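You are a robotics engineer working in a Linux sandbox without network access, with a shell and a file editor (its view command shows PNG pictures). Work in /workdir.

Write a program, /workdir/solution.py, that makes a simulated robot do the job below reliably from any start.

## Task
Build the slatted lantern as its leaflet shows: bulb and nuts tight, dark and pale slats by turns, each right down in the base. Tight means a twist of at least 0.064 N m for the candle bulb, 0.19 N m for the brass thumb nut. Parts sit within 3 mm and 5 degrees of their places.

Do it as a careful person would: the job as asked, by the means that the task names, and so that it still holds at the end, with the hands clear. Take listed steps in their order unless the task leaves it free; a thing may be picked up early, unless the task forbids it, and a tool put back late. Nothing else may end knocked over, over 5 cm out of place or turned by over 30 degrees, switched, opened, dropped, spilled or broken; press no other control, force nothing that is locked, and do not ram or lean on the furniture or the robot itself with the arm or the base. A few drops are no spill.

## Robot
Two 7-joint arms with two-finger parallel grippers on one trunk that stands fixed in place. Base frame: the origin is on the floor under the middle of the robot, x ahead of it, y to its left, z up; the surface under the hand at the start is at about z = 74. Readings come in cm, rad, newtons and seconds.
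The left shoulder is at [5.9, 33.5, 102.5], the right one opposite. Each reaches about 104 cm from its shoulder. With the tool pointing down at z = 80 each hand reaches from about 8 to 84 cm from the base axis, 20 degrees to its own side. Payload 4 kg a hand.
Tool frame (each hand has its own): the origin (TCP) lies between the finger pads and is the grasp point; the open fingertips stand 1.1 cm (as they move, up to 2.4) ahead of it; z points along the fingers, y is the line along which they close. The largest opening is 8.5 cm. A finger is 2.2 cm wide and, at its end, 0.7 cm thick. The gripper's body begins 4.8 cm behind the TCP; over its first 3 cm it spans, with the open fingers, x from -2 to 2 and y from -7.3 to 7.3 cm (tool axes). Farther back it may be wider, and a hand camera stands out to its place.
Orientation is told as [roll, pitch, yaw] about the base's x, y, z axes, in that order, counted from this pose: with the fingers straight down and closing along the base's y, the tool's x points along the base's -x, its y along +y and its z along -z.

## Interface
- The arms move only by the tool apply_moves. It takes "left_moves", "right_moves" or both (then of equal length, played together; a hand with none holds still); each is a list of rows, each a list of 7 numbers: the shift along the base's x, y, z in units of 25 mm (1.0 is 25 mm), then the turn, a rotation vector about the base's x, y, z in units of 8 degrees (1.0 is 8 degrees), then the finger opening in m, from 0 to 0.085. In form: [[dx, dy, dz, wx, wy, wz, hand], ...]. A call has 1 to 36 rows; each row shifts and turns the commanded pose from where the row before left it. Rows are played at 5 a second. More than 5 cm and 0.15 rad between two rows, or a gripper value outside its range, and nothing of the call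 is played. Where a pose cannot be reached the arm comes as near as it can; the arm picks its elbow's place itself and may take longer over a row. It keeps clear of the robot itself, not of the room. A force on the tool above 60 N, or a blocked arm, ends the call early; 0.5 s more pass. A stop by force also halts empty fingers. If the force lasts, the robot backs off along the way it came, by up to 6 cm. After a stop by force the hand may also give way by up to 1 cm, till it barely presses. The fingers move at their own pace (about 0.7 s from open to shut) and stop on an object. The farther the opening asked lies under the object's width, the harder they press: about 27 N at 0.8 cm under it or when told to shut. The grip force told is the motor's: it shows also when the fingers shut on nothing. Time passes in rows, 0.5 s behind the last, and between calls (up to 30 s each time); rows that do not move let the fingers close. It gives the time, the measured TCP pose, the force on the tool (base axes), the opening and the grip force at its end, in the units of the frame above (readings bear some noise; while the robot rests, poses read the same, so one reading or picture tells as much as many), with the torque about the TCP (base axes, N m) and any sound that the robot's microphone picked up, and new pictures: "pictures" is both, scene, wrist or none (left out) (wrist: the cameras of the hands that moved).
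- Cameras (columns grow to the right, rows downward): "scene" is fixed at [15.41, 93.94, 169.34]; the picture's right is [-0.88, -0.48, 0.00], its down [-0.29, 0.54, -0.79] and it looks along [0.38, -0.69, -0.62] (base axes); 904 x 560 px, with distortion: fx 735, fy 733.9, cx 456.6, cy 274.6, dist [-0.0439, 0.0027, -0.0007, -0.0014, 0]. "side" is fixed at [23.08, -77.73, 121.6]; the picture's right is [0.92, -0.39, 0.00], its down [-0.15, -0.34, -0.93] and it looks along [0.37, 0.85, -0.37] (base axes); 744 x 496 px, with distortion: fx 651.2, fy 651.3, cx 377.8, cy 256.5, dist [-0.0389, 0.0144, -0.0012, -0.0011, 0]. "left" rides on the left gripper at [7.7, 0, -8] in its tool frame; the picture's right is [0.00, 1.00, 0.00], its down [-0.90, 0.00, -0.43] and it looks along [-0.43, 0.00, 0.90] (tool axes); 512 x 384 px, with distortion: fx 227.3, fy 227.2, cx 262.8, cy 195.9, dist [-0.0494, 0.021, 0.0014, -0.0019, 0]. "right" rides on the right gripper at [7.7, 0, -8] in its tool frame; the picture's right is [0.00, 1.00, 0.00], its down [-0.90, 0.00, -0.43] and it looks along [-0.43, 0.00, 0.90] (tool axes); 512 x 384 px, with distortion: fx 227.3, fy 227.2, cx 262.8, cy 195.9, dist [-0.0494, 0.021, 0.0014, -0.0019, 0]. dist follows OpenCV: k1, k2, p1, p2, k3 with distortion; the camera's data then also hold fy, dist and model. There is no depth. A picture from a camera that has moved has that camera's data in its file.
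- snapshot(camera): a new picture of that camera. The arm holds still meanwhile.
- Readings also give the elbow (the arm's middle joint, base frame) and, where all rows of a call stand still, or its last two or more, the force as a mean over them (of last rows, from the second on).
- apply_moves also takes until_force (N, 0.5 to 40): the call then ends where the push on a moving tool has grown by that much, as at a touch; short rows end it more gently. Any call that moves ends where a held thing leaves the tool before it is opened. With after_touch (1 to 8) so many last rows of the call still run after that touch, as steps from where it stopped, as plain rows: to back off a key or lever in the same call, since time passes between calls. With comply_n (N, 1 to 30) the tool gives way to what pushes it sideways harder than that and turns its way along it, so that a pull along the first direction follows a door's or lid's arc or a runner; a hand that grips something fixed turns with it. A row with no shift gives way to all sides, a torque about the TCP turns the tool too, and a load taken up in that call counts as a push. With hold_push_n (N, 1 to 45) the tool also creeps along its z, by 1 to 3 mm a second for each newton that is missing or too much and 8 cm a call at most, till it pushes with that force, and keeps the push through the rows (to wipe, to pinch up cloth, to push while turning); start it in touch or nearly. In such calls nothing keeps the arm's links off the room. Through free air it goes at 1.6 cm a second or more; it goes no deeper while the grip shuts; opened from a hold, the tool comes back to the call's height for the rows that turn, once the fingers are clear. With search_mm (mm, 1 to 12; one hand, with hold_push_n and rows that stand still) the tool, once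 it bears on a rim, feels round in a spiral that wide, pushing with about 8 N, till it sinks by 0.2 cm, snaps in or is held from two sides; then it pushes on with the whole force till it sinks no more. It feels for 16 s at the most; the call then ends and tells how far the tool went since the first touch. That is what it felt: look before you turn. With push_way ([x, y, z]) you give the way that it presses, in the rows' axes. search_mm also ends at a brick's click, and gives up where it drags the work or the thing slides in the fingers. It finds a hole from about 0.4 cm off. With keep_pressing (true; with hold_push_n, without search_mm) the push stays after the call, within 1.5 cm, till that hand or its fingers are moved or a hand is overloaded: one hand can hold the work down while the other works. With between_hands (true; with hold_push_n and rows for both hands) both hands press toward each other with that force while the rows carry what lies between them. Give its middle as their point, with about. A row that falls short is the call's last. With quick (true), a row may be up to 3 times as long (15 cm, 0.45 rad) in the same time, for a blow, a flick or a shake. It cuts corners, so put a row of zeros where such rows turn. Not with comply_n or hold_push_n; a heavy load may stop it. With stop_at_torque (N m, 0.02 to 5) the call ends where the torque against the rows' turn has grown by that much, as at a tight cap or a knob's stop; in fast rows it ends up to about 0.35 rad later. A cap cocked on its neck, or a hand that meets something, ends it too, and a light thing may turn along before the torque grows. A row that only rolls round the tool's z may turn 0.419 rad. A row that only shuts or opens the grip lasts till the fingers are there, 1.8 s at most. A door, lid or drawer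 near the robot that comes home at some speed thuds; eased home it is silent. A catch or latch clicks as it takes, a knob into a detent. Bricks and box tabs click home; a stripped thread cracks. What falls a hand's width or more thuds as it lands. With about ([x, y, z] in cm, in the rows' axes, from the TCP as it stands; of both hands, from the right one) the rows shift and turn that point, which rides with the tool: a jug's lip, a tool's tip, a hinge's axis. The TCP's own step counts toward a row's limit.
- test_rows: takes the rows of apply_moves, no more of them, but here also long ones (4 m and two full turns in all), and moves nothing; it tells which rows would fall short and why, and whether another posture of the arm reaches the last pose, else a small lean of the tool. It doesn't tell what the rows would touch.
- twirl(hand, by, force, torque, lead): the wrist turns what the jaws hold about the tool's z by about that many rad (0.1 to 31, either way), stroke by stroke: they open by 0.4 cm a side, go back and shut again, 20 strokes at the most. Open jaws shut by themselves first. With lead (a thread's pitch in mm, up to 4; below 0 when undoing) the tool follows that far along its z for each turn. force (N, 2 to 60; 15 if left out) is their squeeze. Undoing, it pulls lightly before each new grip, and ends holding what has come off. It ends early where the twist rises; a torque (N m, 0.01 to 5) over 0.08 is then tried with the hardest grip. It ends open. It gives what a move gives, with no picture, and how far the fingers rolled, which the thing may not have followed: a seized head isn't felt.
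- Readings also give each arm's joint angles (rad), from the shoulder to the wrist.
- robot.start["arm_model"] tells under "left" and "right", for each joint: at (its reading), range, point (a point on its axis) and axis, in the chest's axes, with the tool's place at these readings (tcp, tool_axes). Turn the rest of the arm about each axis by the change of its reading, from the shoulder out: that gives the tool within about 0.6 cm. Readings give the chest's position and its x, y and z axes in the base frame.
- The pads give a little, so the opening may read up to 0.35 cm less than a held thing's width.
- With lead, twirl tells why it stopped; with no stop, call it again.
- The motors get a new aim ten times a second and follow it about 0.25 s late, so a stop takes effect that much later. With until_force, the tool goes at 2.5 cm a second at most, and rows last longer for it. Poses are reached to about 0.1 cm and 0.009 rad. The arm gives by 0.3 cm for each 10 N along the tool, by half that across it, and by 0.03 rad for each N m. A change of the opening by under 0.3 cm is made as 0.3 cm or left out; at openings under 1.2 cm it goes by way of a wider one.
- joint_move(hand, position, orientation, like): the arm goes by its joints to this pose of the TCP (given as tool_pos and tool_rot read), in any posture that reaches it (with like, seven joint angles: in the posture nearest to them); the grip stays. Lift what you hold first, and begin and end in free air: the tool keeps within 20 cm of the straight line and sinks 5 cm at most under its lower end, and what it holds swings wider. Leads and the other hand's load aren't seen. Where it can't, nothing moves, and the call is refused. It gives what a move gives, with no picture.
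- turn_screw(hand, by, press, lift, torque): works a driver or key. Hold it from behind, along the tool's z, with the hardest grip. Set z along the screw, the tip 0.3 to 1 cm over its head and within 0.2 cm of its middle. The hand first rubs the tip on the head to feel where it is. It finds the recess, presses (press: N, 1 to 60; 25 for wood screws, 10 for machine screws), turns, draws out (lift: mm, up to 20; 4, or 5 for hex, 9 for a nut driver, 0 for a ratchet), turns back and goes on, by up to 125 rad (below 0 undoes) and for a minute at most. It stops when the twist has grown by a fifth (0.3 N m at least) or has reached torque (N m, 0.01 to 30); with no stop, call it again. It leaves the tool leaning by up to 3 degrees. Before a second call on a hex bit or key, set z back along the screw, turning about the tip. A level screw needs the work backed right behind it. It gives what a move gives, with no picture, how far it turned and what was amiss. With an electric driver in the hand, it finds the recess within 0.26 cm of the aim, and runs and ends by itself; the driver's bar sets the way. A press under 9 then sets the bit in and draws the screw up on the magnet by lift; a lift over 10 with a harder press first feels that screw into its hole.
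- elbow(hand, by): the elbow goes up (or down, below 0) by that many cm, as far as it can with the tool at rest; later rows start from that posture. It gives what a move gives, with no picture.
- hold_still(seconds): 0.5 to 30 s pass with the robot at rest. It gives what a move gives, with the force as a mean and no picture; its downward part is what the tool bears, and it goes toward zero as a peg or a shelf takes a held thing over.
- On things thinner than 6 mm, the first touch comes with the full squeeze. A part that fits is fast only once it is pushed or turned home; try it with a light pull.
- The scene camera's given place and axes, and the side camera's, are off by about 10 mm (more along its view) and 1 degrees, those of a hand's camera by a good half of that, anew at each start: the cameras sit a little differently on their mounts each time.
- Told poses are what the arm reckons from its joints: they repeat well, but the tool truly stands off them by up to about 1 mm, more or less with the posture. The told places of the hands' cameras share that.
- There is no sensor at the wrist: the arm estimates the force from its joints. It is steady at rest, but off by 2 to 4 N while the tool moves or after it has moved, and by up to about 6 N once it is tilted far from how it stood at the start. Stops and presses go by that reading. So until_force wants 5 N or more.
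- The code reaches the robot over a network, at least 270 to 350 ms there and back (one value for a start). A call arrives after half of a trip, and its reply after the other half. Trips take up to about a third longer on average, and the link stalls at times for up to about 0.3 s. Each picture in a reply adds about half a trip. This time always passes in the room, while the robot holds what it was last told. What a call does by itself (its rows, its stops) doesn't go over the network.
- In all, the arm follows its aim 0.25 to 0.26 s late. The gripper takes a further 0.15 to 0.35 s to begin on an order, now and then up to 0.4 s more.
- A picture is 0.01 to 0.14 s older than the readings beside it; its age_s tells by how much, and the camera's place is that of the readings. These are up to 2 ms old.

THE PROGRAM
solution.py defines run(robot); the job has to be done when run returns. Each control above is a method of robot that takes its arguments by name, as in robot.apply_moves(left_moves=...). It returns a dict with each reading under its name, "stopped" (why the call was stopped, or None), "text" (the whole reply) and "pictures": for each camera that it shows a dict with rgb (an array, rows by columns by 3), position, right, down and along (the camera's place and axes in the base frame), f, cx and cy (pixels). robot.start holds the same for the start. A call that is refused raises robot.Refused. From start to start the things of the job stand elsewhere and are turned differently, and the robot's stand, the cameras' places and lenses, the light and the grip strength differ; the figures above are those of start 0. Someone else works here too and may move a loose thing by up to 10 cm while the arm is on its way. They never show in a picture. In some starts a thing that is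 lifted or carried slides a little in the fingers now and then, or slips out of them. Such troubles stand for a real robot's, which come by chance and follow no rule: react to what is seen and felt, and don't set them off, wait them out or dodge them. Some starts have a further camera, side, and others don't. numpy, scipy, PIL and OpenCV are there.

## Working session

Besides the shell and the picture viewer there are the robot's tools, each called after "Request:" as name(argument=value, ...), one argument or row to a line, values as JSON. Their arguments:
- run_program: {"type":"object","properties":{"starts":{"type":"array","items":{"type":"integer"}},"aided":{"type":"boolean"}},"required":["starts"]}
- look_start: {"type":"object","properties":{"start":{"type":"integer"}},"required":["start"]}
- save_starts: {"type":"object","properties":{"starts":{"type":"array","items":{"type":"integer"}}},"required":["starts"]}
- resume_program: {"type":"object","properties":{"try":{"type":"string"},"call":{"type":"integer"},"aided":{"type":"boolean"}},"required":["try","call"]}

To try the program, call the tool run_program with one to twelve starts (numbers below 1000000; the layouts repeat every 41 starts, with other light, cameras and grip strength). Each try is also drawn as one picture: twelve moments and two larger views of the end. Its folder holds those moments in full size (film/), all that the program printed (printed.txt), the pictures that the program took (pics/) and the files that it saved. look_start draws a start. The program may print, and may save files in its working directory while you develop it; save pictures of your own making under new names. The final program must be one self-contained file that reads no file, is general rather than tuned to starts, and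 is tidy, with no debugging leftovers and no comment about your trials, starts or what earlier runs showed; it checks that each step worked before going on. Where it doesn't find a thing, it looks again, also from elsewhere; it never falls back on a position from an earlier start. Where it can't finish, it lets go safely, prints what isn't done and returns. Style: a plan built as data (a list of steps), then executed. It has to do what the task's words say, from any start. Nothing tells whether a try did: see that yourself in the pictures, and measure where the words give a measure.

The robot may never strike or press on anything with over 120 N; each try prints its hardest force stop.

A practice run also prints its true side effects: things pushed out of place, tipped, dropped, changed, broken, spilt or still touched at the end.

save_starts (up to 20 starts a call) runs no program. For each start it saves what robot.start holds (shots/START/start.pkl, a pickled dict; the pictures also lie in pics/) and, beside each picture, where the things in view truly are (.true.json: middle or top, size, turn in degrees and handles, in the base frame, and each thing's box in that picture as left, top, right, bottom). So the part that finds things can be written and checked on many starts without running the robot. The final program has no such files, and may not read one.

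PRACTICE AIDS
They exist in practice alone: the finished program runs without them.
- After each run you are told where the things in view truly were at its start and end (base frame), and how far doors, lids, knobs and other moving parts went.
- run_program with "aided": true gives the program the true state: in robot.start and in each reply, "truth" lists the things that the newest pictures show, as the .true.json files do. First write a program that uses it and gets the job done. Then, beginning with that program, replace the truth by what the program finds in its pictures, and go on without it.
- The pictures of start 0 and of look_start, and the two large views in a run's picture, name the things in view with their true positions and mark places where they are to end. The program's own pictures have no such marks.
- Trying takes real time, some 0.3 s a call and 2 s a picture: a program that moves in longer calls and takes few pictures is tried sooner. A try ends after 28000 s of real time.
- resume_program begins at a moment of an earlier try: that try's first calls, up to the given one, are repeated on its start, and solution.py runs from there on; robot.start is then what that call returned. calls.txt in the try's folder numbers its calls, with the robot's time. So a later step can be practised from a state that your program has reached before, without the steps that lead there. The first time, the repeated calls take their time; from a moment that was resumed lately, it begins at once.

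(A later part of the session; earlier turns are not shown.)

```bash
cd /workdir/dev; cat src/c_kit.py src/d_plan.py
```

```text
# ----------------------------------------------------------------------------------------------
# The kit. A part's frame has its origin in the middle of its foot and z along its axis; the
# lantern's frame has its origin in the middle of the base's top face.
# ----------------------------------------------------------------------------------------------

PITCH = 5.8                                 # rods and slots stand this far from the middle
BASE_HEIGHT, SOCKET_TOP, ROD_TIP = 2.4, 3.0, 14.8
FRAME_FOOT, FRAME_TOP = 13.0, 14.0
MAT_THICKNESS = 1.1
QUARTERS = [turn(k * math.pi / 2 * Z) for k in range(4)]
CORNERS = [(q @ (PITCH, PITCH, 0))[:2] for q in QUARTERS]


# Colours against the mat's: the range of log lightness, of log red over blue and of log green over both.
MAT = ((-0.7, 0.3), (-0.12, 0.06), (-0.03, 0.03))
WOOD = ((-0.45, 0.45), (0.24, 0.46), (-0.022, 0.024))
BRASS = ((-0.9, 0.6), (0.25, 1.2), (0.06, 0.4))
BLACK = ((-1.4, -0.45), (-0.02, 0.17), (-0.07, 0.03))
WHITE = ((-0.7, 0.45), (0.08, 0.23), (-0.03, 0.012))
CREAM = ((-0.2, 0.55), (0.07, 0.34), (0.004, 0.055))
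DARK = ((-0.95, -0.22), (0.22, 0.5), (-0.1, -0.015))
PALE = ((-0.6, 0.3), (0.25, 0.48), (0.008, 0.06))


@dataclass(eq=False)
class Kind:
    name: str
    height: float
    solids: list
    colour: tuple
    holes: list = ()                        # their mouths, which look darker than the face round them
    spins: int = 24                         # turns about its axis that leave it the same
    tilts: tuple = (0,)                     # at which it may come to rest, in degrees
    rests: tuple = (0,)                     # at which it may be set down on the mat
    raised: float = 0.4                     # how far above the mat it may be kept
    stand: list = ()                        # what it is kept on
    holds: list = ()                        # height of a grip, how far the fingertips pass it, and width
    leans: tuple = (0, 5, 10, 15, 20, 30, 45, -10, -20, -30, -45)
    side_holds: list = ()                   # for a part that does not stand as it should; the best first
    reversible: bool = False                # whether its ends are alike
    white_foot: float = 0.0                 # up to this height it is paler than its colour

    @lru_cache(None)
    def skin(self):
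        return np.vstack([solid.skin(0.8) for solid in self.solids])

    @lru_cache(None)
    def core(self):
        """Points inside it that can be made out from all sides."""
        bulk = max(solid.half.prod() for solid in self.solids)
        inner = [Solid(solid.form, solid.place, np.maximum(solid.half - 0.6, 0.01)).skin(1.3)
                 for solid in self.solids if solid.half.prod() > 0.25 * bulk]
        return np.unique(np.round(np.vstack(inner) * 2) / 2, axis=0)

    def tinted(self):
        """Points that show its colour."""
        return self.core()[self.core()[:, 2] >= self.white_foot] if self.white_foot else self.core()


def mouths(radius, *heights):
    return [rod(radius, z, z) for z in heights]


def slot_mouth(x, y, z):
    return box((x - 0.38, x + 0.38), (y - 1.33, y + 1.33), (z, z))


def slot_mouths(z):
    return [slot_mouth(PITCH, y, z).at(pose(axes=q)) for q in QUARTERS for y in (-1.9, 1.9)]


SLAT_SHAPE = dict(height=17.7, solids=[box((-1.2, 1.2), (-0.25, 0.25), (0, 15.5)), box((-1.6, 1.6), (-0.25, 0.25), (15.5, 17.7))],
                  spins=2, tilts=(0, 90), rests=(90,), holds=[(17.3, 0.9, 0.5), (17.5, 0.3, 0.5)], leans=(15, 25, 35, 45, 55, 59, 63, 67),
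                  side_holds=[(h, 0.9, w) for h in (9.5, 11.5, 7.5, 5.5, 13.5, 3.5, 1.5) for w in (0.5, 2.4)] + [(16.6, 0.9, 3.2), (16.6, 0.9, 0.5)])
COLLAR = Kind("brass collar", 1.4, [rod(2.83, 0, 1.38, bore=2.62)], BRASS, mouths(1.35, 0.22), tilts=(0, 20, 180), rests=(0, 180),
              holds=[(0.9, 0.75, 5.66)], side_holds=[(0.7, 1.0, 5.66), (0.7, 0.2, 5.66)])
BULB = Kind("candle bulb", 8.6, [rod(0.62, 0.1, 2.2), rod(1.72, 1.4, 8.6, form="egg")], CREAM, tilts=(0, 45, 82, 98), rests=(98,),
            white_foot=3.5, holds=[(5.3, 1.1, 3.45)], leans=(0,),
            side_holds=[(5.0, 1.1, 3.45), (0.6, 0.5, 1.35), (5.0, 0.5, 3.45), (4.2, 0.5, 3.45), (5.8, 0.5, 3.45), (0.2, 0.4, 1.35),
                        (6.8, 0.5, 3.35), (3.2, 0.5, 3.35), (-0.3, 0.4, 1.35)])
SHADE = Kind("opal shade", 11.0, [rod(2.5, 0, 11)], WHITE, mouths(2.22, 0, 11), tilts=(0, 90), rests=(0, 90), reversible=True,
             holds=[(9.8, 1.2, 5.0)], side_holds=[(h, 1.1, 5.0) for h in (4.5, 3, 1.3)])
SLEEVE = Kind("corner sleeve", 13.0, [rod(0.79, 0, 13)], BLACK, mouths(0.38, 0, 13), tilts=(0, 90), rests=(0, 90), reversible=True,
              stand=[rod(0.4, 0, 3.5)], holds=[(11.8, 1.2, 1.55)], leans=(0, 10, 20, 30, 40, 50),
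              side_holds=[(h, 1.0, 1.55) for h in (6.5, 5, 3.5, 2, 0.7)])
FRAME = Kind("top frame", 1.0, [box((4, 7.5), (-7.5, 4), (0, 1)).at(pose(axes=q)) for q in QUARTERS], WOOD,
             slot_mouths(1) + [rod(0.38, 1, 1, x, y) for x, y in CORNERS], spins=4, raised=1.5,
             stand=[box((4.8, 6.8), (-8.8, 8.8), (-1.2, 0)).at(pose(axes=q)) for q in QUARTERS],
             holds=[(0.5, 1.0, 3.5), (0.6, 0.4, 3.5)], leans=(0, 10, 20, 30, -10, -20, -30), side_holds=[(0.5, 1.0, 3.5)])
NUT = Kind("thumb nut", 1.6, [rod(0.58, 0, 0.5), rod(1.18, 0.5, 1.6)], BRASS, mouths(0.32, 0, 1.6), tilts=(0, 38, 90, 140, 180),
           rests=(0, 90, 180), holds=[(1.05, 0.7, 2.4)], side_holds=[(1.05, 0.7, 2.4), (1.05, 0.2, 2.4)])
DARK_SLAT = Kind("dark slat", colour=DARK, **SLAT_SHAPE)
PALE_SLAT = Kind("pale slat", colour=PALE, **SLAT_SHAPE)
SLATS = (DARK_SLAT, PALE_SLAT)
KIT = {FRAME: 1, SLEEVE: 4, DARK_SLAT: 4, PALE_SLAT: 4, SHADE: 1, COLLAR: 1, BULB: 1, NUT: 4}
BASE = Kind("base", 0.0, [box((-7.5, 7.5), (-7.5, 7.5), (-BASE_HEIGHT, 0)), rod(1.2, 0, SOCKET_TOP)]
            + [rod(0.3, 0, ROD_TIP, x, y) for x, y in CORNERS], WOOD, slot_mouths(0) + mouths(0.73, SOCKET_TOP), spins=4)
RACK = Kind("slat rack", 3.25, [box((-10, 10), (-2.2, 2.2), (0, 3.25))], WOOD, spins=2)
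SLOT_DEPTH = 2.85
RACK_SLOTS = [pose((x, 0, RACK.height - SLOT_DEPTH), QUARTERS[1]) for x in (-7.5, -2.5, 2.5, 7.5)]
HOLDER = Kind("bulb holder", 2.2, [box((-2, 2), (-2, 2), (0, 2.2))], WOOD, mouths(0.7, 2.2), spins=4)
FINGERS = Kind("open fingers", 0.0, [solid for s in (-1, 1) for solid in (
    box((-1.08, 0.85), (s * 4.25, s * 4.4), (-2.7, 1.0)), box((0, 1.08), (s * 4.415, s * 4.91), (-2.7, 0.7)))], WOOD)
CLEATS = [box((7.5, 8.7), (-4.2, 4.2), (-BASE_HEIGHT, -1.2)).at(pose(axes=q)) for q in QUARTERS]


@dataclass(eq=False)
class Part:
    kind: Kind
    place: np.ndarray
    merit: float = 1.0                      # how well the pictures agreed with it
    seat: np.ndarray = None                 # where it belongs, once it is there for good

    def solids(self):
        return [solid.at(self.place) for solid in self.kind.solids]

    def middle(self):
        return carry(self.place, (0, 0, self.kind.height / 2))


@dataclass
class Hold:
    """A part in a hand, with its pose in the tool's frame."""
    part: Part
    offset: np.ndarray
    width: float
    interim: bool = False                   # whether the other hand is to take it over


@dataclass
class Bench:
    """All that is known about the things on the table."""
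    floor: float = 75.0                     # the mat's top; the table is at about 74
    lantern: np.ndarray = None
    mat: Solid = None
    area: tuple = None                      # where loose parts are looked for
    surroundings: list = field(default_factory=list)        # the table and what rises behind it
    stands: list = field(default_factory=list)              # what the sleeves and the frame are kept on
    fixtures: list = field(default_factory=list)
    parts: list = field(default_factory=list)

    def things(self, *without):
        """The solids that stand on the mat."""
        cleats = [] if self.lantern is None else [solid.at(self.lantern) for solid in CLEATS]
        return cleats + [solid for part in self.fixtures + self.parts if part not in without for solid in part.solids()]

    def solids(self, *without):
        return [self.mat, *self.surroundings, *self.stands, *self.things(*without)]

    def all(self, kind):
        return [part for part in self.fixtures + self.parts if part.kind is kind]

    def fitted(self, *kinds):
        return [part for part in self.parts if part.kind in kinds and part.seat is not None]

    def loose(self, *kinds):
        return [part for part in self.parts if part.kind in kinds and part.seat is None]

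    def surrounds(self, part):
        """Whether a part is on or in the lantern."""
        return np.abs(carry(inverse(self.lantern), part.middle())[:2]).max() < 7.5

    def ceiling(self):
        """The height above which the way is free."""
        return self.floor + 20.0


# ----------------------------------------------------------------------------------------------
# Choosing grips and ways
# ----------------------------------------------------------------------------------------------

RELEASE_PLAY = 0.9                          # how much wider the fingers open to let a part go
MEETING, APPROACH = (50.0, 0.0, 106.0), 7.0  # where the hands pass a part on, and their straight way to it
ALL_WAYS = (X, Y, Z, -X, -Y, -Z)


def grip_pose(kind, hold, lean, flush=(-Z,), steep=0.55):
    """The tool's pose in a part's frame; along the ways that they point steeply, the fingertips stay within its outline."""
    height, depth, width = hold
    axes = facing(math.pi / 2 * (kind in SLATS and width > 1), lean)
    tip = height * Z + depth * axes[:, 2]
    for way in flush:
        if way @ axes[:, 2] > steep:
            tip -= way * max(tip @ way + 1.1 * abs(way @ axes[:, 0]) + 0.15 - (kind.skin() @ way).max(), 0)
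    return pose(tip - fingertip(width) * axes[:, 2], axes)


@lru_cache(None)
def grips(kind, leans=None):
    """The ways to hold a kind of part: a cost, the tool's pose in the part's frame and the width.

    These are the usual grips, or else the side holds at some leans in degrees."""
    if leans is None:
        ways = [(0.6 * rank + 0.5 * abs(lean * DEG) + 0.6 * (lean < 0), hold, lean, () if kind.stand else (-Z,), 0.55)
                for (rank, hold), lean in product(enumerate(kind.holds), kind.leans)]
    else:
        ways = [(0.1 * rank + cost, hold, lean, ALL_WAYS, steep)
                for (rank, hold), lean, (cost, steep) in product(enumerate(kind.side_holds), leans, ((0, 2), (0.3, 0.55), (0.5, 0.45)))]
    found = {}
    for (cost, hold, lean, flush, steep), side in product(ways, (-5.75, 5.75) if kind is FRAME else (0,)):
        grip = shifted(grip_pose(kind, hold, lean * DEG, flush, steep), side * Y)
        if leans is None or room_along([grip], hold[2], kind.solids, cap=0.1) > -0.2:
            found.setdefault(grip.round(3).tobytes(), (cost, grip, hold[2]))
    return list(found.values())


def makeshift_grips(kind):
    return grips(kind, tuple(range(-165, 181, 15)))


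def end_for_end(kind, place):
    return place @ pose(kind.height * Z, DOWN)


def spins(kind, place):
    """The poses in which a part is the same as at a place; one of them has its y axis level."""
    if kind.spins > 4:
        axis = place[:3, 2]
        side = unit(np.cross(Z, axis)) if abs(axis[2]) < math.cos(3 * DEG) else unit(np.cross(axis, X))
        place = pose(place[:3, 3], np.column_stack([np.cross(side, axis), side, axis]))
    return [end @ pose(axes=turn(2 * math.pi * k / kind.spins * Z))
            for end in [place, end_for_end(kind, place)][:1 + kind.reversible] for k in range(kind.spins)]


def twin(kind, place, like):
    """Of the poses in which a part is the same as at a place, the one that is turned most like another."""
    if kind.reversible and place[:3, 2] @ like[:3, 2] < 0:
        place = end_for_end(kind, place)
    if kind.spins > 4:
        return pose(place[:3, 3], turn_between(like[:3, 2], place[:3, 2]) @ like[:3, :3])
    return min(spins(kind, place), key=lambda p: gap_between(p, like)[1])


def room_along(path, opening, solids, held=None, cap=1.5):
    """The least room that the hand, and what it holds, has along a path."""
    points, margins = hand_skin(round(opening, 1))
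    if held is not None:
        load = carry(held.offset, held.part.kind.skin())
        points, margins = np.vstack([points, load]), np.concatenate([margins, np.full(len(load), 0.1)])
    least = cap
    for first in range(0, len(path), 4):
        least = min(least, clearance(np.array([carry(p, points) for p in path[first:first + 4]]), margins, solids, cap))
        if least < -0.5:
            break
    return least


def room_between(arm, tools, other, other_tool):
    """The least room between one arm at some poses and the other at one."""
    points = np.vstack([carry(other_tool, hand_skin(WIDEST)[0][::2]), other.forearm(other_tool).skin(4)])
    return clearance(points, 0.5, [solid for tool in tools for solid in arm.solids(tool)], 4)


def rise_needed(tool, ceiling, held=None):
    lowest = carry(tool, hand_skin(WIDEST / 2)[0])[:, 2].min()
    if held is not None:
        lowest = min(lowest, carry(tool @ held.offset, held.part.kind.skin())[:, 2].min())
    return max(ceiling - lowest, 0.0)


def column(arm, foot, straight, rise, step=2.0):
    """Poses from a pose upward: upright as far as straight, then leaning as the reach demands."""
    rise = max(rise, straight)
    heights = np.unique(np.concatenate([np.linspace(0, straight, math.ceil(straight / step) + 1),
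                                        np.linspace(straight, rise, math.ceil((rise - straight) / step) + 1)]))
    return [shifted(foot, h * Z) if h <= straight else arm.within_reach(shifted(foot, h * Z)) for h in heights]


def column_cost(arm, bench, foot, straight, opening, held, bound, leeway):
    """What it costs to come down onto a pose and to leave it again; infinite where it cannot be done."""
    if foot[2, 2] > -0.3:
        return math.inf
    strain = max(arm.strain(foot), arm.strain(shifted(foot, straight * Z)))
    cost = 1.5 * strain ** 2 + 0.1 * abs(arm.wrist_joints(foot)[1] - 2.0) + 0.08 * max(-arm.sign * foot[1, 3] - 5, 0)
    if strain > 1 + leeway or cost >= bound:
        return math.inf
    solids = bench.solids(held.part)
    if room_along([foot], opening, solids, cap=0.1) < -leeway:
        return math.inf
    underside = carry(foot @ held.offset, held.part.kind.skin())[:, 2].min()
    tall = [solid for solid in solids if solid.extent()[1][2] > underside + 0.4]
    path = column(arm, foot, straight, rise_needed(foot, bench.ceiling(), held))
    cost += 0.3 * max(arm.strain(p) for p in path[::3]) ** 2 + gap_between(path[0], path[-1])[1]
    free = [p for p in path if p[2, 3] - foot[2, 3] > straight + 0.01]
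    room = min(room_along(path, opening, tall), room_along(free, opening, tall, held) + 0.5 * held.interim)
    return math.inf if room < -leeway else cost + 0.6 * (1.5 - room) ** 2


def best_column(arm, bench, held, place, straight, opening, bound=math.inf, leeway=0.0):
    """The cost and the tool's pose of the cheapest way to have a held part at a place; no pose where there is none."""
    best = bound, None
    tools = [p @ inverse(held.offset) for p in spins(held.part.kind, place)]
    for tool in sorted((tool for tool in tools if tool[2, 2] < -0.3), key=arm.strain):
        cost = column_cost(arm, bench, tool, straight, opening, held, best[0], leeway)
        if cost < best[0]:
            best = cost, tool
    return best


@dataclass
class Transfer:
    """How a part gets from where it lies to a place."""
    arm: Arm
    held: Hold
    pick: np.ndarray
    opening: float
    cost: float


def draw_out(bench, part):
    """How far a part is lifted straight up from where it rests."""
    if tilt(part.place) > 15 * DEG:
        return 0.8
    if bench.surrounds(part):
        return max(bench.lantern[2, 3] + ROD_TIP + 0.3 - part.place[2, 3], 0.8)
    return 3.6 if part.kind in (SLEEVE, *SLATS) else 2.2 if part.kind in (BULB, FRAME) else 0.8


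def openings(width):
    """How wide the fingers may open to go round a part, and what that costs."""
    return (min(width + 1.8, WIDEST), 0.0), (width + 0.7, 0.5)


def best_transfer(arms, bench, parts, place, straight, choice):
    """The cheapest way to take one of the parts to a place with one of some grips, or None."""
    best, kind = None, parts[0].kind
    for arm, (cost, grip, width) in product(arms, choice):
        bound = best.cost if best else math.inf
        holds = [Hold(part, inverse(grip), width) for part in parts]
        if not any((p @ grip)[2, 2] < -0.3 for part in parts for p in spins(kind, part.place)):
            continue
        more, put = best_column(arm, bench, holds[0], place, straight, width + RELEASE_PLAY, bound - cost)
        for held, (opening, extra) in product(holds, openings(width)) if put is not None else ():
            spent = cost + more + extra
            last, pick = best_column(arm, bench, held, held.part.place, draw_out(bench, held.part), opening, bound - spent)
            if pick is not None:
                bound = spent + last
                best = Transfer(arm, held, pick, opening, bound)
    return best


def placing_grips(arm, bench, part, place, straight):
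    """The usual grips with which an arm can put a part at a place, with what that costs."""
    found = [(cost, grip, width, *best_column(arm, bench, Hold(part, inverse(grip), width), place, straight, width + RELEASE_PLAY))
             for cost, grip, width in grips(part.kind)]
    return [(cost + more, grip, width) for cost, grip, width, more, tool in found if tool is not None]


def best_pick(handicaps, bench, part, bound=math.inf):
    """The cheapest way for one of some arms to get hold of a part anyhow, or None."""
    best, options = None, []
    for place, (cost, grip, width) in product(spins(part.kind, part.place), makeshift_grips(part.kind)):
        tool = place @ grip
        if tool[2, 2] < -0.45:
            cost += 0.8 * math.acos(min(-tool[2, 2], 1)) + 1.5 * abs(tool[2, 1])
            options += [(cost + handicap + extra, arm, tool, Hold(part, inverse(grip), width, True), opening)
                        for (arm, handicap), (opening, extra) in product(handicaps.items(), openings(width))]
    for least, arm, tool, held, opening in sorted(options, key=lambda option: option[0]):
        if least >= bound:
            break
        cost = least + column_cost(arm, bench, tool, draw_out(bench, part), opening, held, bound - least, 0.0)
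        if cost < bound:
            best, bound = Transfer(arm, held, tool, opening, cost), cost
    return best


def best_handover(giver, taker, bench, choice):
    """The poses of both hands at which the taker gets one of some grips on the giver's part, and its hold; or None."""
    held, part, fits = giver.held, giver.held.part, []
    hand = [solid for solid, _ in hand_solids(round(held.width + RELEASE_PLAY, 1))]
    for (cost, grip, width), place in product(choice, spins(part.kind, held.offset)):
        tool = place @ grip
        apart = [tool] + [p for d in (2, 4, APPROACH) for p in (tool @ pose(-d * Z), shifted(tool, d * Z))]
        room = room_along(apart, width + RELEASE_PLAY, hand)
        if room > 0.15:
            fits.append((cost + (1.5 - room) ** 2, tool, Hold(part, inverse(grip), width)))
    middle = carry(held.offset, part.kind.height / 2 * Z)
    poses = [pose(MEETING, facing(-giver.sign * yaw * DEG, lean * DEG) @ turn(roll * DEG * Z)) @ pose(-middle)
             for yaw, lean, roll in product(range(30, 121, 30), (30, 50, 70, 90), range(0, 360, 30))]
    poses = [(strain, p) for strain, p in ((giver.strain(p), p) for p in poses) if strain < 0.8]
    options = []
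    for (cost, tool, hold), (strain, given) in product(sorted(fits, key=lambda fit: fit[0])[:16], poses):
        taken = given @ tool
        strain = max(strain, taker.strain(taken)) if taken[2, 2] < 0.05 else math.inf
        if strain < 0.8:
            options.append((cost + 2 * strain + (1 + taken[2, 2]) ** 2 + (1 + given[2, 2]) ** 2, given, taken, hold))
    for _, given, taken, hold in sorted(options, key=lambda option: option[0]):
        ends = [(giver, given), (taker, taken), (giver, given @ pose(-APPROACH * Z)), (taker, taken @ pose(-APPROACH * Z))]
        forearms = clearance(giver.forearm(given).skin(3), 0, taker.solids(taken), 4), clearance(taker.forearm(taken).skin(3), 0, giver.solids(given), 4)
        if min(forearms) > 3 and all(arm.strain(tool) < 0.9 and room_along([tool], WIDEST, bench.solids(part)) > 1 for arm, tool in ends):
            return given, taken, hold
    return None


def best_stroke(arms, bench, nut):
    """The arm, and its poses from the first to the last, that turn a nut clockwise the farthest in one grip."""
    best = None, []
    solids, width = bench.solids(nut), NUT.holds[0][2]
    for lean, arm in product((0, 10, 15, 20, 25, 30, -15, -20, -25, -30), arms):
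        grip = grip_pose(NUT, NUT.holds[0], lean * DEG)
        tools = [pose(nut.place[:3, 3], turn(-15 * k * DEG * Z)) @ grip for k in range(24)]
        rolls = [arm.wrist_joints(tool)[1] for tool in tools]
        easy = [arm.strain(tool) < 0.95 and roll < 3.0 for tool, roll in zip(tools, rolls)]
        if sum(easy) > len(best[1]):
            free = [ok and room_along([tool], width + RELEASE_PLAY, solids, cap=0.1) >= 0 for ok, tool in zip(easy, tools)]
            for first in range(24):
                run = list(takewhile(lambda k: free[k] and (k == first or abs(rolls[k] - rolls[k - 1]) < 1),
                                     ((first + n) % 24 for n in range(24))))
                steps = (len(run) - 1) // 3 * 3
                if steps + 1 > max(len(best[1]), 1):
                    best = arm, [tools[k] for k in run[(len(run) - steps - 1) // 2:][:steps + 1]]
    return best


def openness(bench, points, *without):
    """How free some points on the mat are from its edges and from things, tall ones above all."""
    rooms = [solid.distance(points) - 0.1 * (solid.extent()[1][2] - bench.floor) for solid in bench.stands + bench.things(*without)]
    return np.min(rooms + [(bench.mat.half - np.abs(carry(inverse(bench.mat.place), points)))[:, :2].min(1) - 1], 0)


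def best_poke(arms, bench, part, way, distance):
    """The arm, its opening and the path on which one of its fingers pushes a part along a way; or None."""
    best, solids, middle = (0.0, None), bench.solids(part), part.middle()
    skin = carry(part.place, part.kind.skin()) - middle
    rear = middle + way * min(skin[np.abs(skin @ np.cross(Z, way)) < 1.1] @ way)
    for arm, opening, yaw, lean, side, height in product(arms, (6.2, WIDEST), range(0, 360, 30), (0, 15), (-1, 1), (-0.5, 0.4)):
        axes = facing(yaw * DEG, lean * DEG)
        tip = np.array([*(rear - 1.9 * way)[:2], max(middle[2] + height, bench.floor + 0.3)])
        start = pose(tip + axes @ (0, side * (opening / 2 + 0.35), -fingertip(opening)), axes)
        end = shifted(start, (distance + 1.0) * way)
        if max(arm.strain(start), arm.strain(end)) < 0.9 and room_along([start], opening, solids + part.solids(), cap=0.1) > 0.05:
            rises = [p for foot in (start, end) for p in column(arm, foot, 1.0, rise_needed(foot, bench.ceiling()))]
            worth = room_along(line(start, end, 1.0) + rises, opening, solids) / (2 + height + max(-arm.sign * start[1, 3], 0) / 5)
            if worth > best[0]:
                best = worth, (arm, opening, [start] + line(start, end, 0.3))
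    return best[1]


def best_shove(arms, bench, part):
    """The push that best gets a part to where it is easily taken, or None."""
    options, skin = [], carry(part.place, part.kind.skin())
    for angle in range(0, 360, 15):
        way, snug = turn(angle * DEG * Z) @ X, 0.1
        for distance in range(1, 12):
            snug = min(snug, clearance(skin + distance * way, 0, [bench.mat, *bench.things(part)], 0.1))
            room = openness(bench, part.middle() + distance * way[None], part)[0]
            if snug > -0.25 and distance > 1 and room > 0:
                options.append((0.15 * distance - 2 * snug - 0.5 * min(room, 2), angle, way, distance))
    hopeless, place = set(), part.place
    for _, angle, way, distance in sorted(options, key=lambda option: option[0]):
        if angle not in hopeless:
            part.place = shifted(place, distance * way)
            easy = best_pick(dict.fromkeys(arms, 0), bench, part, 2.0)
            part.place = place
            poke = easy and best_poke(arms, bench, part, way, distance)
            if poke:
                return poke
            hopeless |= {angle} if easy else set()
    return None


def route(arm, goal, bench, other):
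    """A path from where the arm stands to a pose that keeps clear of the things and of the other arm, or None."""
    start, best, opening = arm.tool, (0.0, None), max(arm.grip, arm.opening)
    solids = bench.solids(arm.held and arm.held.part)

    def raised(p, extra):
        return arm.within_reach(shifted(p, rise_needed(p, bench.ceiling() + extra, arm.held) * Z))

    def drawn_in(p):
        return arm.within_reach(shifted(p, (arm.shoulder + (42, 0, 0) - p[:3, 3]) * (1, 0.5, 0)))

    def room(path):
        apart = room_between(arm, path[::3], other, other.tool)
        return min(room_along(path, opening, solids, arm.held), room_along(path, opening, other.solids(), arm.held, 3) / 2, apart / 2)

    high, back = (raised(start, 3), raised(goal, 3)), arm.within_reach(start @ pose(-7 * Z))
    aside = [arm.within_reach(shifted(p, 12 * arm.sign * Y)) for p in high]
    enough = min(1.2, room([start]), room([goal])) - 0.05
    for stops in ([], [raised(start, 0), raised(goal, 0)], high, [aside[0], aside[1], high[1]], [aside[0], aside[1]],
                  [high[0], drawn_in(high[0]), drawn_in(high[1]), high[1]], [raised(start, 9), raised(goal, 9)],
                  [back, drawn_in(high[0]), drawn_in(high[1]), high[1]], [drawn_in(start), drawn_in(high[0]), drawn_in(high[1]), high[1]]):
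        stops = [start, *(stop for stop in stops if max(gap_between(stop, start)) > 1e-4), goal]
        legs = [arm.sweep(a, b) for a, b in zip(stops, stops[1:]) if max(gap_between(a, b)) > 1e-4]
        if any(leg is None for leg in legs):
            continue
        path = [p for leg in legs for p in leg] or [goal]
        if min(arm.stretch(p) for p in path) < NEAR_REACH - 1:
            continue
        least = room([p for a, b in zip([start] + path, path) for p in line(a, b, 1.6, 0.1)])
        if least >= enough:
            return path
        if least > best[0]:
            best = least, path
    return best[1]


def best_lookout(arm, bench, worker, tools, held):
    """The pose from which the idle hand best sees a part that the other holds at some poses."""
    kind, solids = held.part.kind, bench.solids(held.part)
    places = [tool @ held.offset for tool in (tools[0], tools[-1])]
    target = np.mean([carry(place, (0, 0, 0.3 * kind.height)) for place in places], 0)
    scenes = [(carry(place, kind.core()), worker.solids(tool, held.width) + bench.things(held.part))
              for place, tool in zip(places, (tools[0], tools[-1]))]

    def worth(tool):
        eye, along = (tool @ CAMERA_MOUNT)[:3, [3, 2]].T
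        sight = unit(target - eye)
        if arm.strain(tool) > 0.9 or angle_between(sight, along) > 22 * DEG or length(target - eye) > 34:
            return 0.0
        shares = [1 - np.any([solid.blocks(eye, points, -0.1) for solid in screens], 0).mean() for points, screens in scenes]
        return (0.1 + 0.3 * shares[0] + 0.6 * shares[1]) * (0.4 + min(abs(sight @ tools[0][:3, 1]), 0.7)) * (2 - length(target - eye) / 60)

    options = [(1.25 * worth(arm.tool), arm.tool)]
    for yaw, lean, distance in product(range(0, 360, 15), (20, 35), (24, 30)):
        camera = pose(axes=facing(yaw * DEG, lean * DEG)) @ CAMERA_MOUNT
        tool = pose(target - distance * camera[:3, 2], camera[:3, :3]) @ inverse(CAMERA_MOUNT)
        options.append((worth(tool) * (1 - 0.15 * arm.strain(tool) - 0.02 * abs(arm.wrist_joints(tool)[1] - arm.joints[6])), tool))
    for value, tool in sorted(options, key=lambda option: -option[0]):
        if value > 0 and room_along([tool], WIDEST, solids) > 1.2 and room_between(worker, tools[::3] + tools[-1:], arm, tool) > 2.5:
            return tool
    return None
```

```bash
cd /workdir/dev; cat src/g_cell.py src/i_run.py
```

```text
# ----------------------------------------------------------------------------------------------
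# The robot at its bench: getting about with two arms, and looking
# ----------------------------------------------------------------------------------------------

# The left hand's outlooks over the table: position, yaw, and lean ahead and outward in degrees.
OUTLOOKS = [((56, 44, 109), 0, (0, -20)), ((66, 30, 107), 75, (15, -12)), ((63, 38, 108), 150, (20, 0)),
            ((63, 15, 108), 180, (25, 0)), ((66, 6, 107), 100, (20, -25)), ((60, 2, 108), 30, (12, -10)),
            ((56, 24, 109), -25, (-8, 0))]
OUTLOOK_SHIFTS = [(0, 0, 0), (-5, 4, -1), (-3, -5, 1)]
VIEW_SLACK = (0.12, 0.12, 0.12, 0.004, 0.004, 0.004)
SEATED_SLACK = (0.08, 0.08, 0.03, 0.002, 0.002, 0.008)
HELD_SLACK = (0.1, 0.1, 0.12, 0.02, 0.05, 0.02)
SLIDES, SWINGS = grid(1.2, 0, 1.5, 0.1), grid(0, 20 * DEG, 0, 2.5 * DEG)


class Cell:
    """Both arms, and what they know about the bench."""

    def __init__(self, robot):
        self.robot, self.bench, self.surveys = robot, None, 0
        self.arms = Arm(robot, "left"), Arm(robot, "right")

    def other(self, arm):
        return self.arms[arm is self.arms[0]]

    def carrier(self):
        return next((arm for arm in self.arms if arm.held), None)

    # Getting about

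    def way(self, arm, goal):
        return route(arm, goal, self.bench, self.other(arm))

    def move(self, arm, goal):
        path = self.way(arm, goal)
        if path is None:
            raise Trouble(f"there is no free way for the {arm.side} hand")
        arm.go(path)

    def park(self, arm):
        goal = pose((45, arm.sign * 44, 103), facing(arm.sign * 30 * DEG, 0))
        if length(goal[:3, 3] - arm.tool[:3, 3]) > 1:
            self.move(arm, goal)

    def travel(self, arm, poses):
        """Takes a hand to the last of some poses; the other arm makes way for all of them."""
        other = self.other(arm)
        apart = arm.sign * (poses[-1] - other.tool)[1, 3] > -8 and room_between(arm, poses[::3] + poses[-1:], other, other.tool) > 2
        path = apart and self.way(arm, poses[-1])
        if path:
            arm.go(path)
        else:
            self.park(other)
            self.move(arm, poses[-1])

    def watch(self, worker, tools, held):
        """Sends the idle hand's camera to where it sees the work."""
        arm = self.other(worker)
        arm.grip = WIDEST
        lookout = best_lookout(arm, self.bench, worker, tools, held)
        if lookout is not None and lookout is not arm.tool:
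            arm.go(self.way(arm, lookout))

    def move_both(self, paths):
        rows = [arm.rows(path) for arm, path in zip(self.arms, paths)]
        count = max(map(len, rows))
        rows = [own + arm.rows([], count - len(own)) for arm, own in zip(self.arms, rows)]
        for first in range(0, count, 36):
            reply = self.robot.apply_moves(left_moves=rows[0][first:first + 36], right_moves=rows[1][first:first + 36])
            for arm in self.arms:
                arm.read(reply)
                arm.aim = arm.tool.copy()
            if reply["stopped"]:
                raise Trouble(f"the arms stopped: {reply['stopped']}")

    # Looking

    def look(self, arm):
        picture = self.robot.snapshot(camera=arm.side)["pictures"][arm.side]
        view = View(picture, arm.lens_error, arm.solids()[:FINGER_SOLIDS] + self.other(arm).solids())
        view.white = arm.white
        return view

    def survey(self, hints=()):
        """Sweeps both empty hands' cameras over the table and finds the loose parts; hints are parts that may be there."""
        shift, rigs = OUTLOOK_SHIFTS[self.surveys % len(OUTLOOK_SHIFTS)], ([], [])
        self.surveys += 1
        for arm in self.arms:
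            arm.unwind()
        for outlooks in zip(OUTLOOKS, OUTLOOKS[::-1]):
            goals = []
            for arm, (position, yaw, (ahead, outward)) in zip(self.arms, outlooks):
                axes = turn(DEG * np.cross((ahead, arm.sign * outward, 0), Z)) @ facing(arm.sign * yaw * DEG, 0)
                goals.append(arm.within_reach(pose(np.multiply(position, (1, arm.sign, 1)) + shift, axes)))
                arm.grip = WIDEST
            if self.bench and not rigs[0]:
                for arm, goal in zip(self.arms, goals):
                    self.travel(arm, [goal])
            else:
                self.move_both([arm.sweep(arm.tool, goal) or [] for arm, goal in zip(self.arms, goals)])
            for arm, rig in zip(self.arms, rigs):
                rig.append(self.look(arm))
        if self.bench is None:
            self.learn_cameras(rigs)
        take_stock(self.bench, rigs[0] + rigs[1], hints)

    def learn_cameras(self, rigs):
        for arm, rig in zip(self.arms, rigs):
            error = calibrate(rig)
            for view in rig:
                view.place = view.told @ error
            arm.white = mat_colour(rig, Bench.floor)
            for view in rig:
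                view.white = arm.white
        self.bench = map_bench(rigs)
        for arm, rig in zip(self.arms, rigs):
            arm.lens_error = inverse(rig[0].told) @ rig[0].place

    def sight(self, part, arms, slack, pivot, shifts, swings=((0, 0, 0),)):
        """Measures where a part is against the things that stand firm, and tells how well it was seen."""
        bench, views = self.bench, [self.look(arm) for arm in arms]
        body = refit(Body(part.kind, part.place, views, bench.things(part), slack, pivot), shifts, swings)
        marks = [mark for mark in bench.fixtures + bench.fitted(COLLAR, SLEEVE, FRAME) if mark is not part and len(views) > 1
                 and (mark.kind is not RACK or length(mark.middle() - part.middle()) < 20)]
        part.place = body.place
        bodies = [Body(mark.kind, mark.seat, views, bench.things(mark), FIXED if mark.kind is BASE else SEATED_SLACK) for mark in marks]
        if bodies:
            fit([body, *bodies], [([view], VIEW_SLACK) for view in views])
        for thing, fitted in zip([part, *marks], [body, *bodies]):
            thing.place = fitted.place
        return body

    def sight_held(self, arm, both=True):
        """Measures how a part sits in the hand, and tells how far its foot was from where it was thought."""
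        part = arm.held.part
        thought = part.place = arm.load()
        self.sight(part, self.arms if both else [arm], HELD_SLACK, arm.tool, SLIDES, SWINGS * (2.5 if arm.held.interim and not both else 1))
        arm.held.offset = inverse(arm.tool) @ part.place
        return length(part.place[:3, 3] - thought[:3, 3])


# ----------------------------------------------------------------------------------------------
# The plan, in the leaflet's order, and its execution
# ----------------------------------------------------------------------------------------------

ATTEMPTS = 8


@dataclass
class Step:
    title: str
    action: callable
    seat: Seat = None


def find_parts(cell, _):
    if cell.bench is None:
        cell.survey()
    missing = [kind.name for kind, count in KIT.items() if len(cell.bench.all(kind)) < count]
    if missing and cell.surveys < 2:
        raise Trouble(f"not found: {', '.join(missing)}")


def clear_hands(cell, _):
    for arm in cell.arms:
        cell.park(arm)


def make_plan():
    corners = {"far left": (1, 1), "far right": (1, -1), "near left": (-1, 1), "near right": (-1, -1)}
    sides = {"far": QUARTERS[0], "left": QUARTERS[1], "right": QUARTERS[3], "near": QUARTERS[2]}
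    socket = Seat(BULB, pose(2.0 * Z), 1.6)
    nuts = {name: Seat(NUT, pose((*PITCH * np.array(way), FRAME_TOP + NUT_TRAVEL)), 0.85) for name, way in corners.items()}
    plan = [Step("find the parts", find_parts),
            Step("collar over the socket", mount, Seat(COLLAR, pose(), 3.6)),
            Step("bulb into the socket", mount, socket),
            Step("screw the bulb tight", screw_bulb, socket),
            Step("shade into the collar", mount, Seat(SHADE, pose(0.25 * Z), 10.2, COLLAR))]
    plan += [Step(f"sleeve onto the {name} rod", mount, Seat(SLEEVE, pose((*PITCH * np.array(way), 0)), ROD_TIP + 0.5))
             for name, way in corners.items()]
    plan += [Step("frame onto the rods", mount, Seat(FRAME, pose(FRAME_FOOT * Z), 2.4))]
    for name, seat in nuts.items():
        plan += [Step(f"nut onto the {name} rod", mount, seat), Step(f"screw the {name} nut tight", screw_nut, seat)]
    plan += [Step(f"{kind.name} into the {name} side", mount, Seat(kind, pose(axes=axes) @ pose((PITCH, y, -1.5), QUARTERS[1]), 16.1, FRAME))
             for kind, y in ((DARK_SLAT, -1.9), (PALE_SLAT, 1.9)) for name, axes in sides.items()]
    return plan + [Step("hands clear", clear_hands)]


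def recover(cell, seat):
    """Gets the hands into free air after a step went wrong, and takes stock anew."""
    for arm in cell.arms if cell.bench else ():
        if arm.held and arm.grips_something(arm.held.width):
            arm.go(column(arm, arm.tool, 2.0, rise_needed(arm.tool, cell.bench.ceiling(), arm.held))[1:])
        else:
            withdraw(cell, arm)
    if cell.carrier():
        cell.park(cell.other(cell.carrier()))
    else:
        cell.survey([Part(seat.kind, seat.goal(cell.bench))] if seat else ())


def carry_out(cell, step):
    """Tries a step a few times; tells whether it worked."""
    for attempt in range(ATTEMPTS):
        try:
            if attempt:
                recover(cell, step.seat)
            step.action(cell, step.seat)
            return True
        except (Trouble, cell.robot.Refused) as trouble:
            print(f"{step.title}: {trouble}")
    return False


def run(robot):
    cell, plan = Cell(robot), make_plan()
    for number, step in enumerate(plan):
        if not carry_out(cell, step):
            if cell.bench:
                carry_out(cell, Step("let go", put_away))
                carry_out(cell, plan[-1])
            print("Not done:", "; ".join(left.title for left in plan[number:]))
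            return
    print("The lantern is built.")
```

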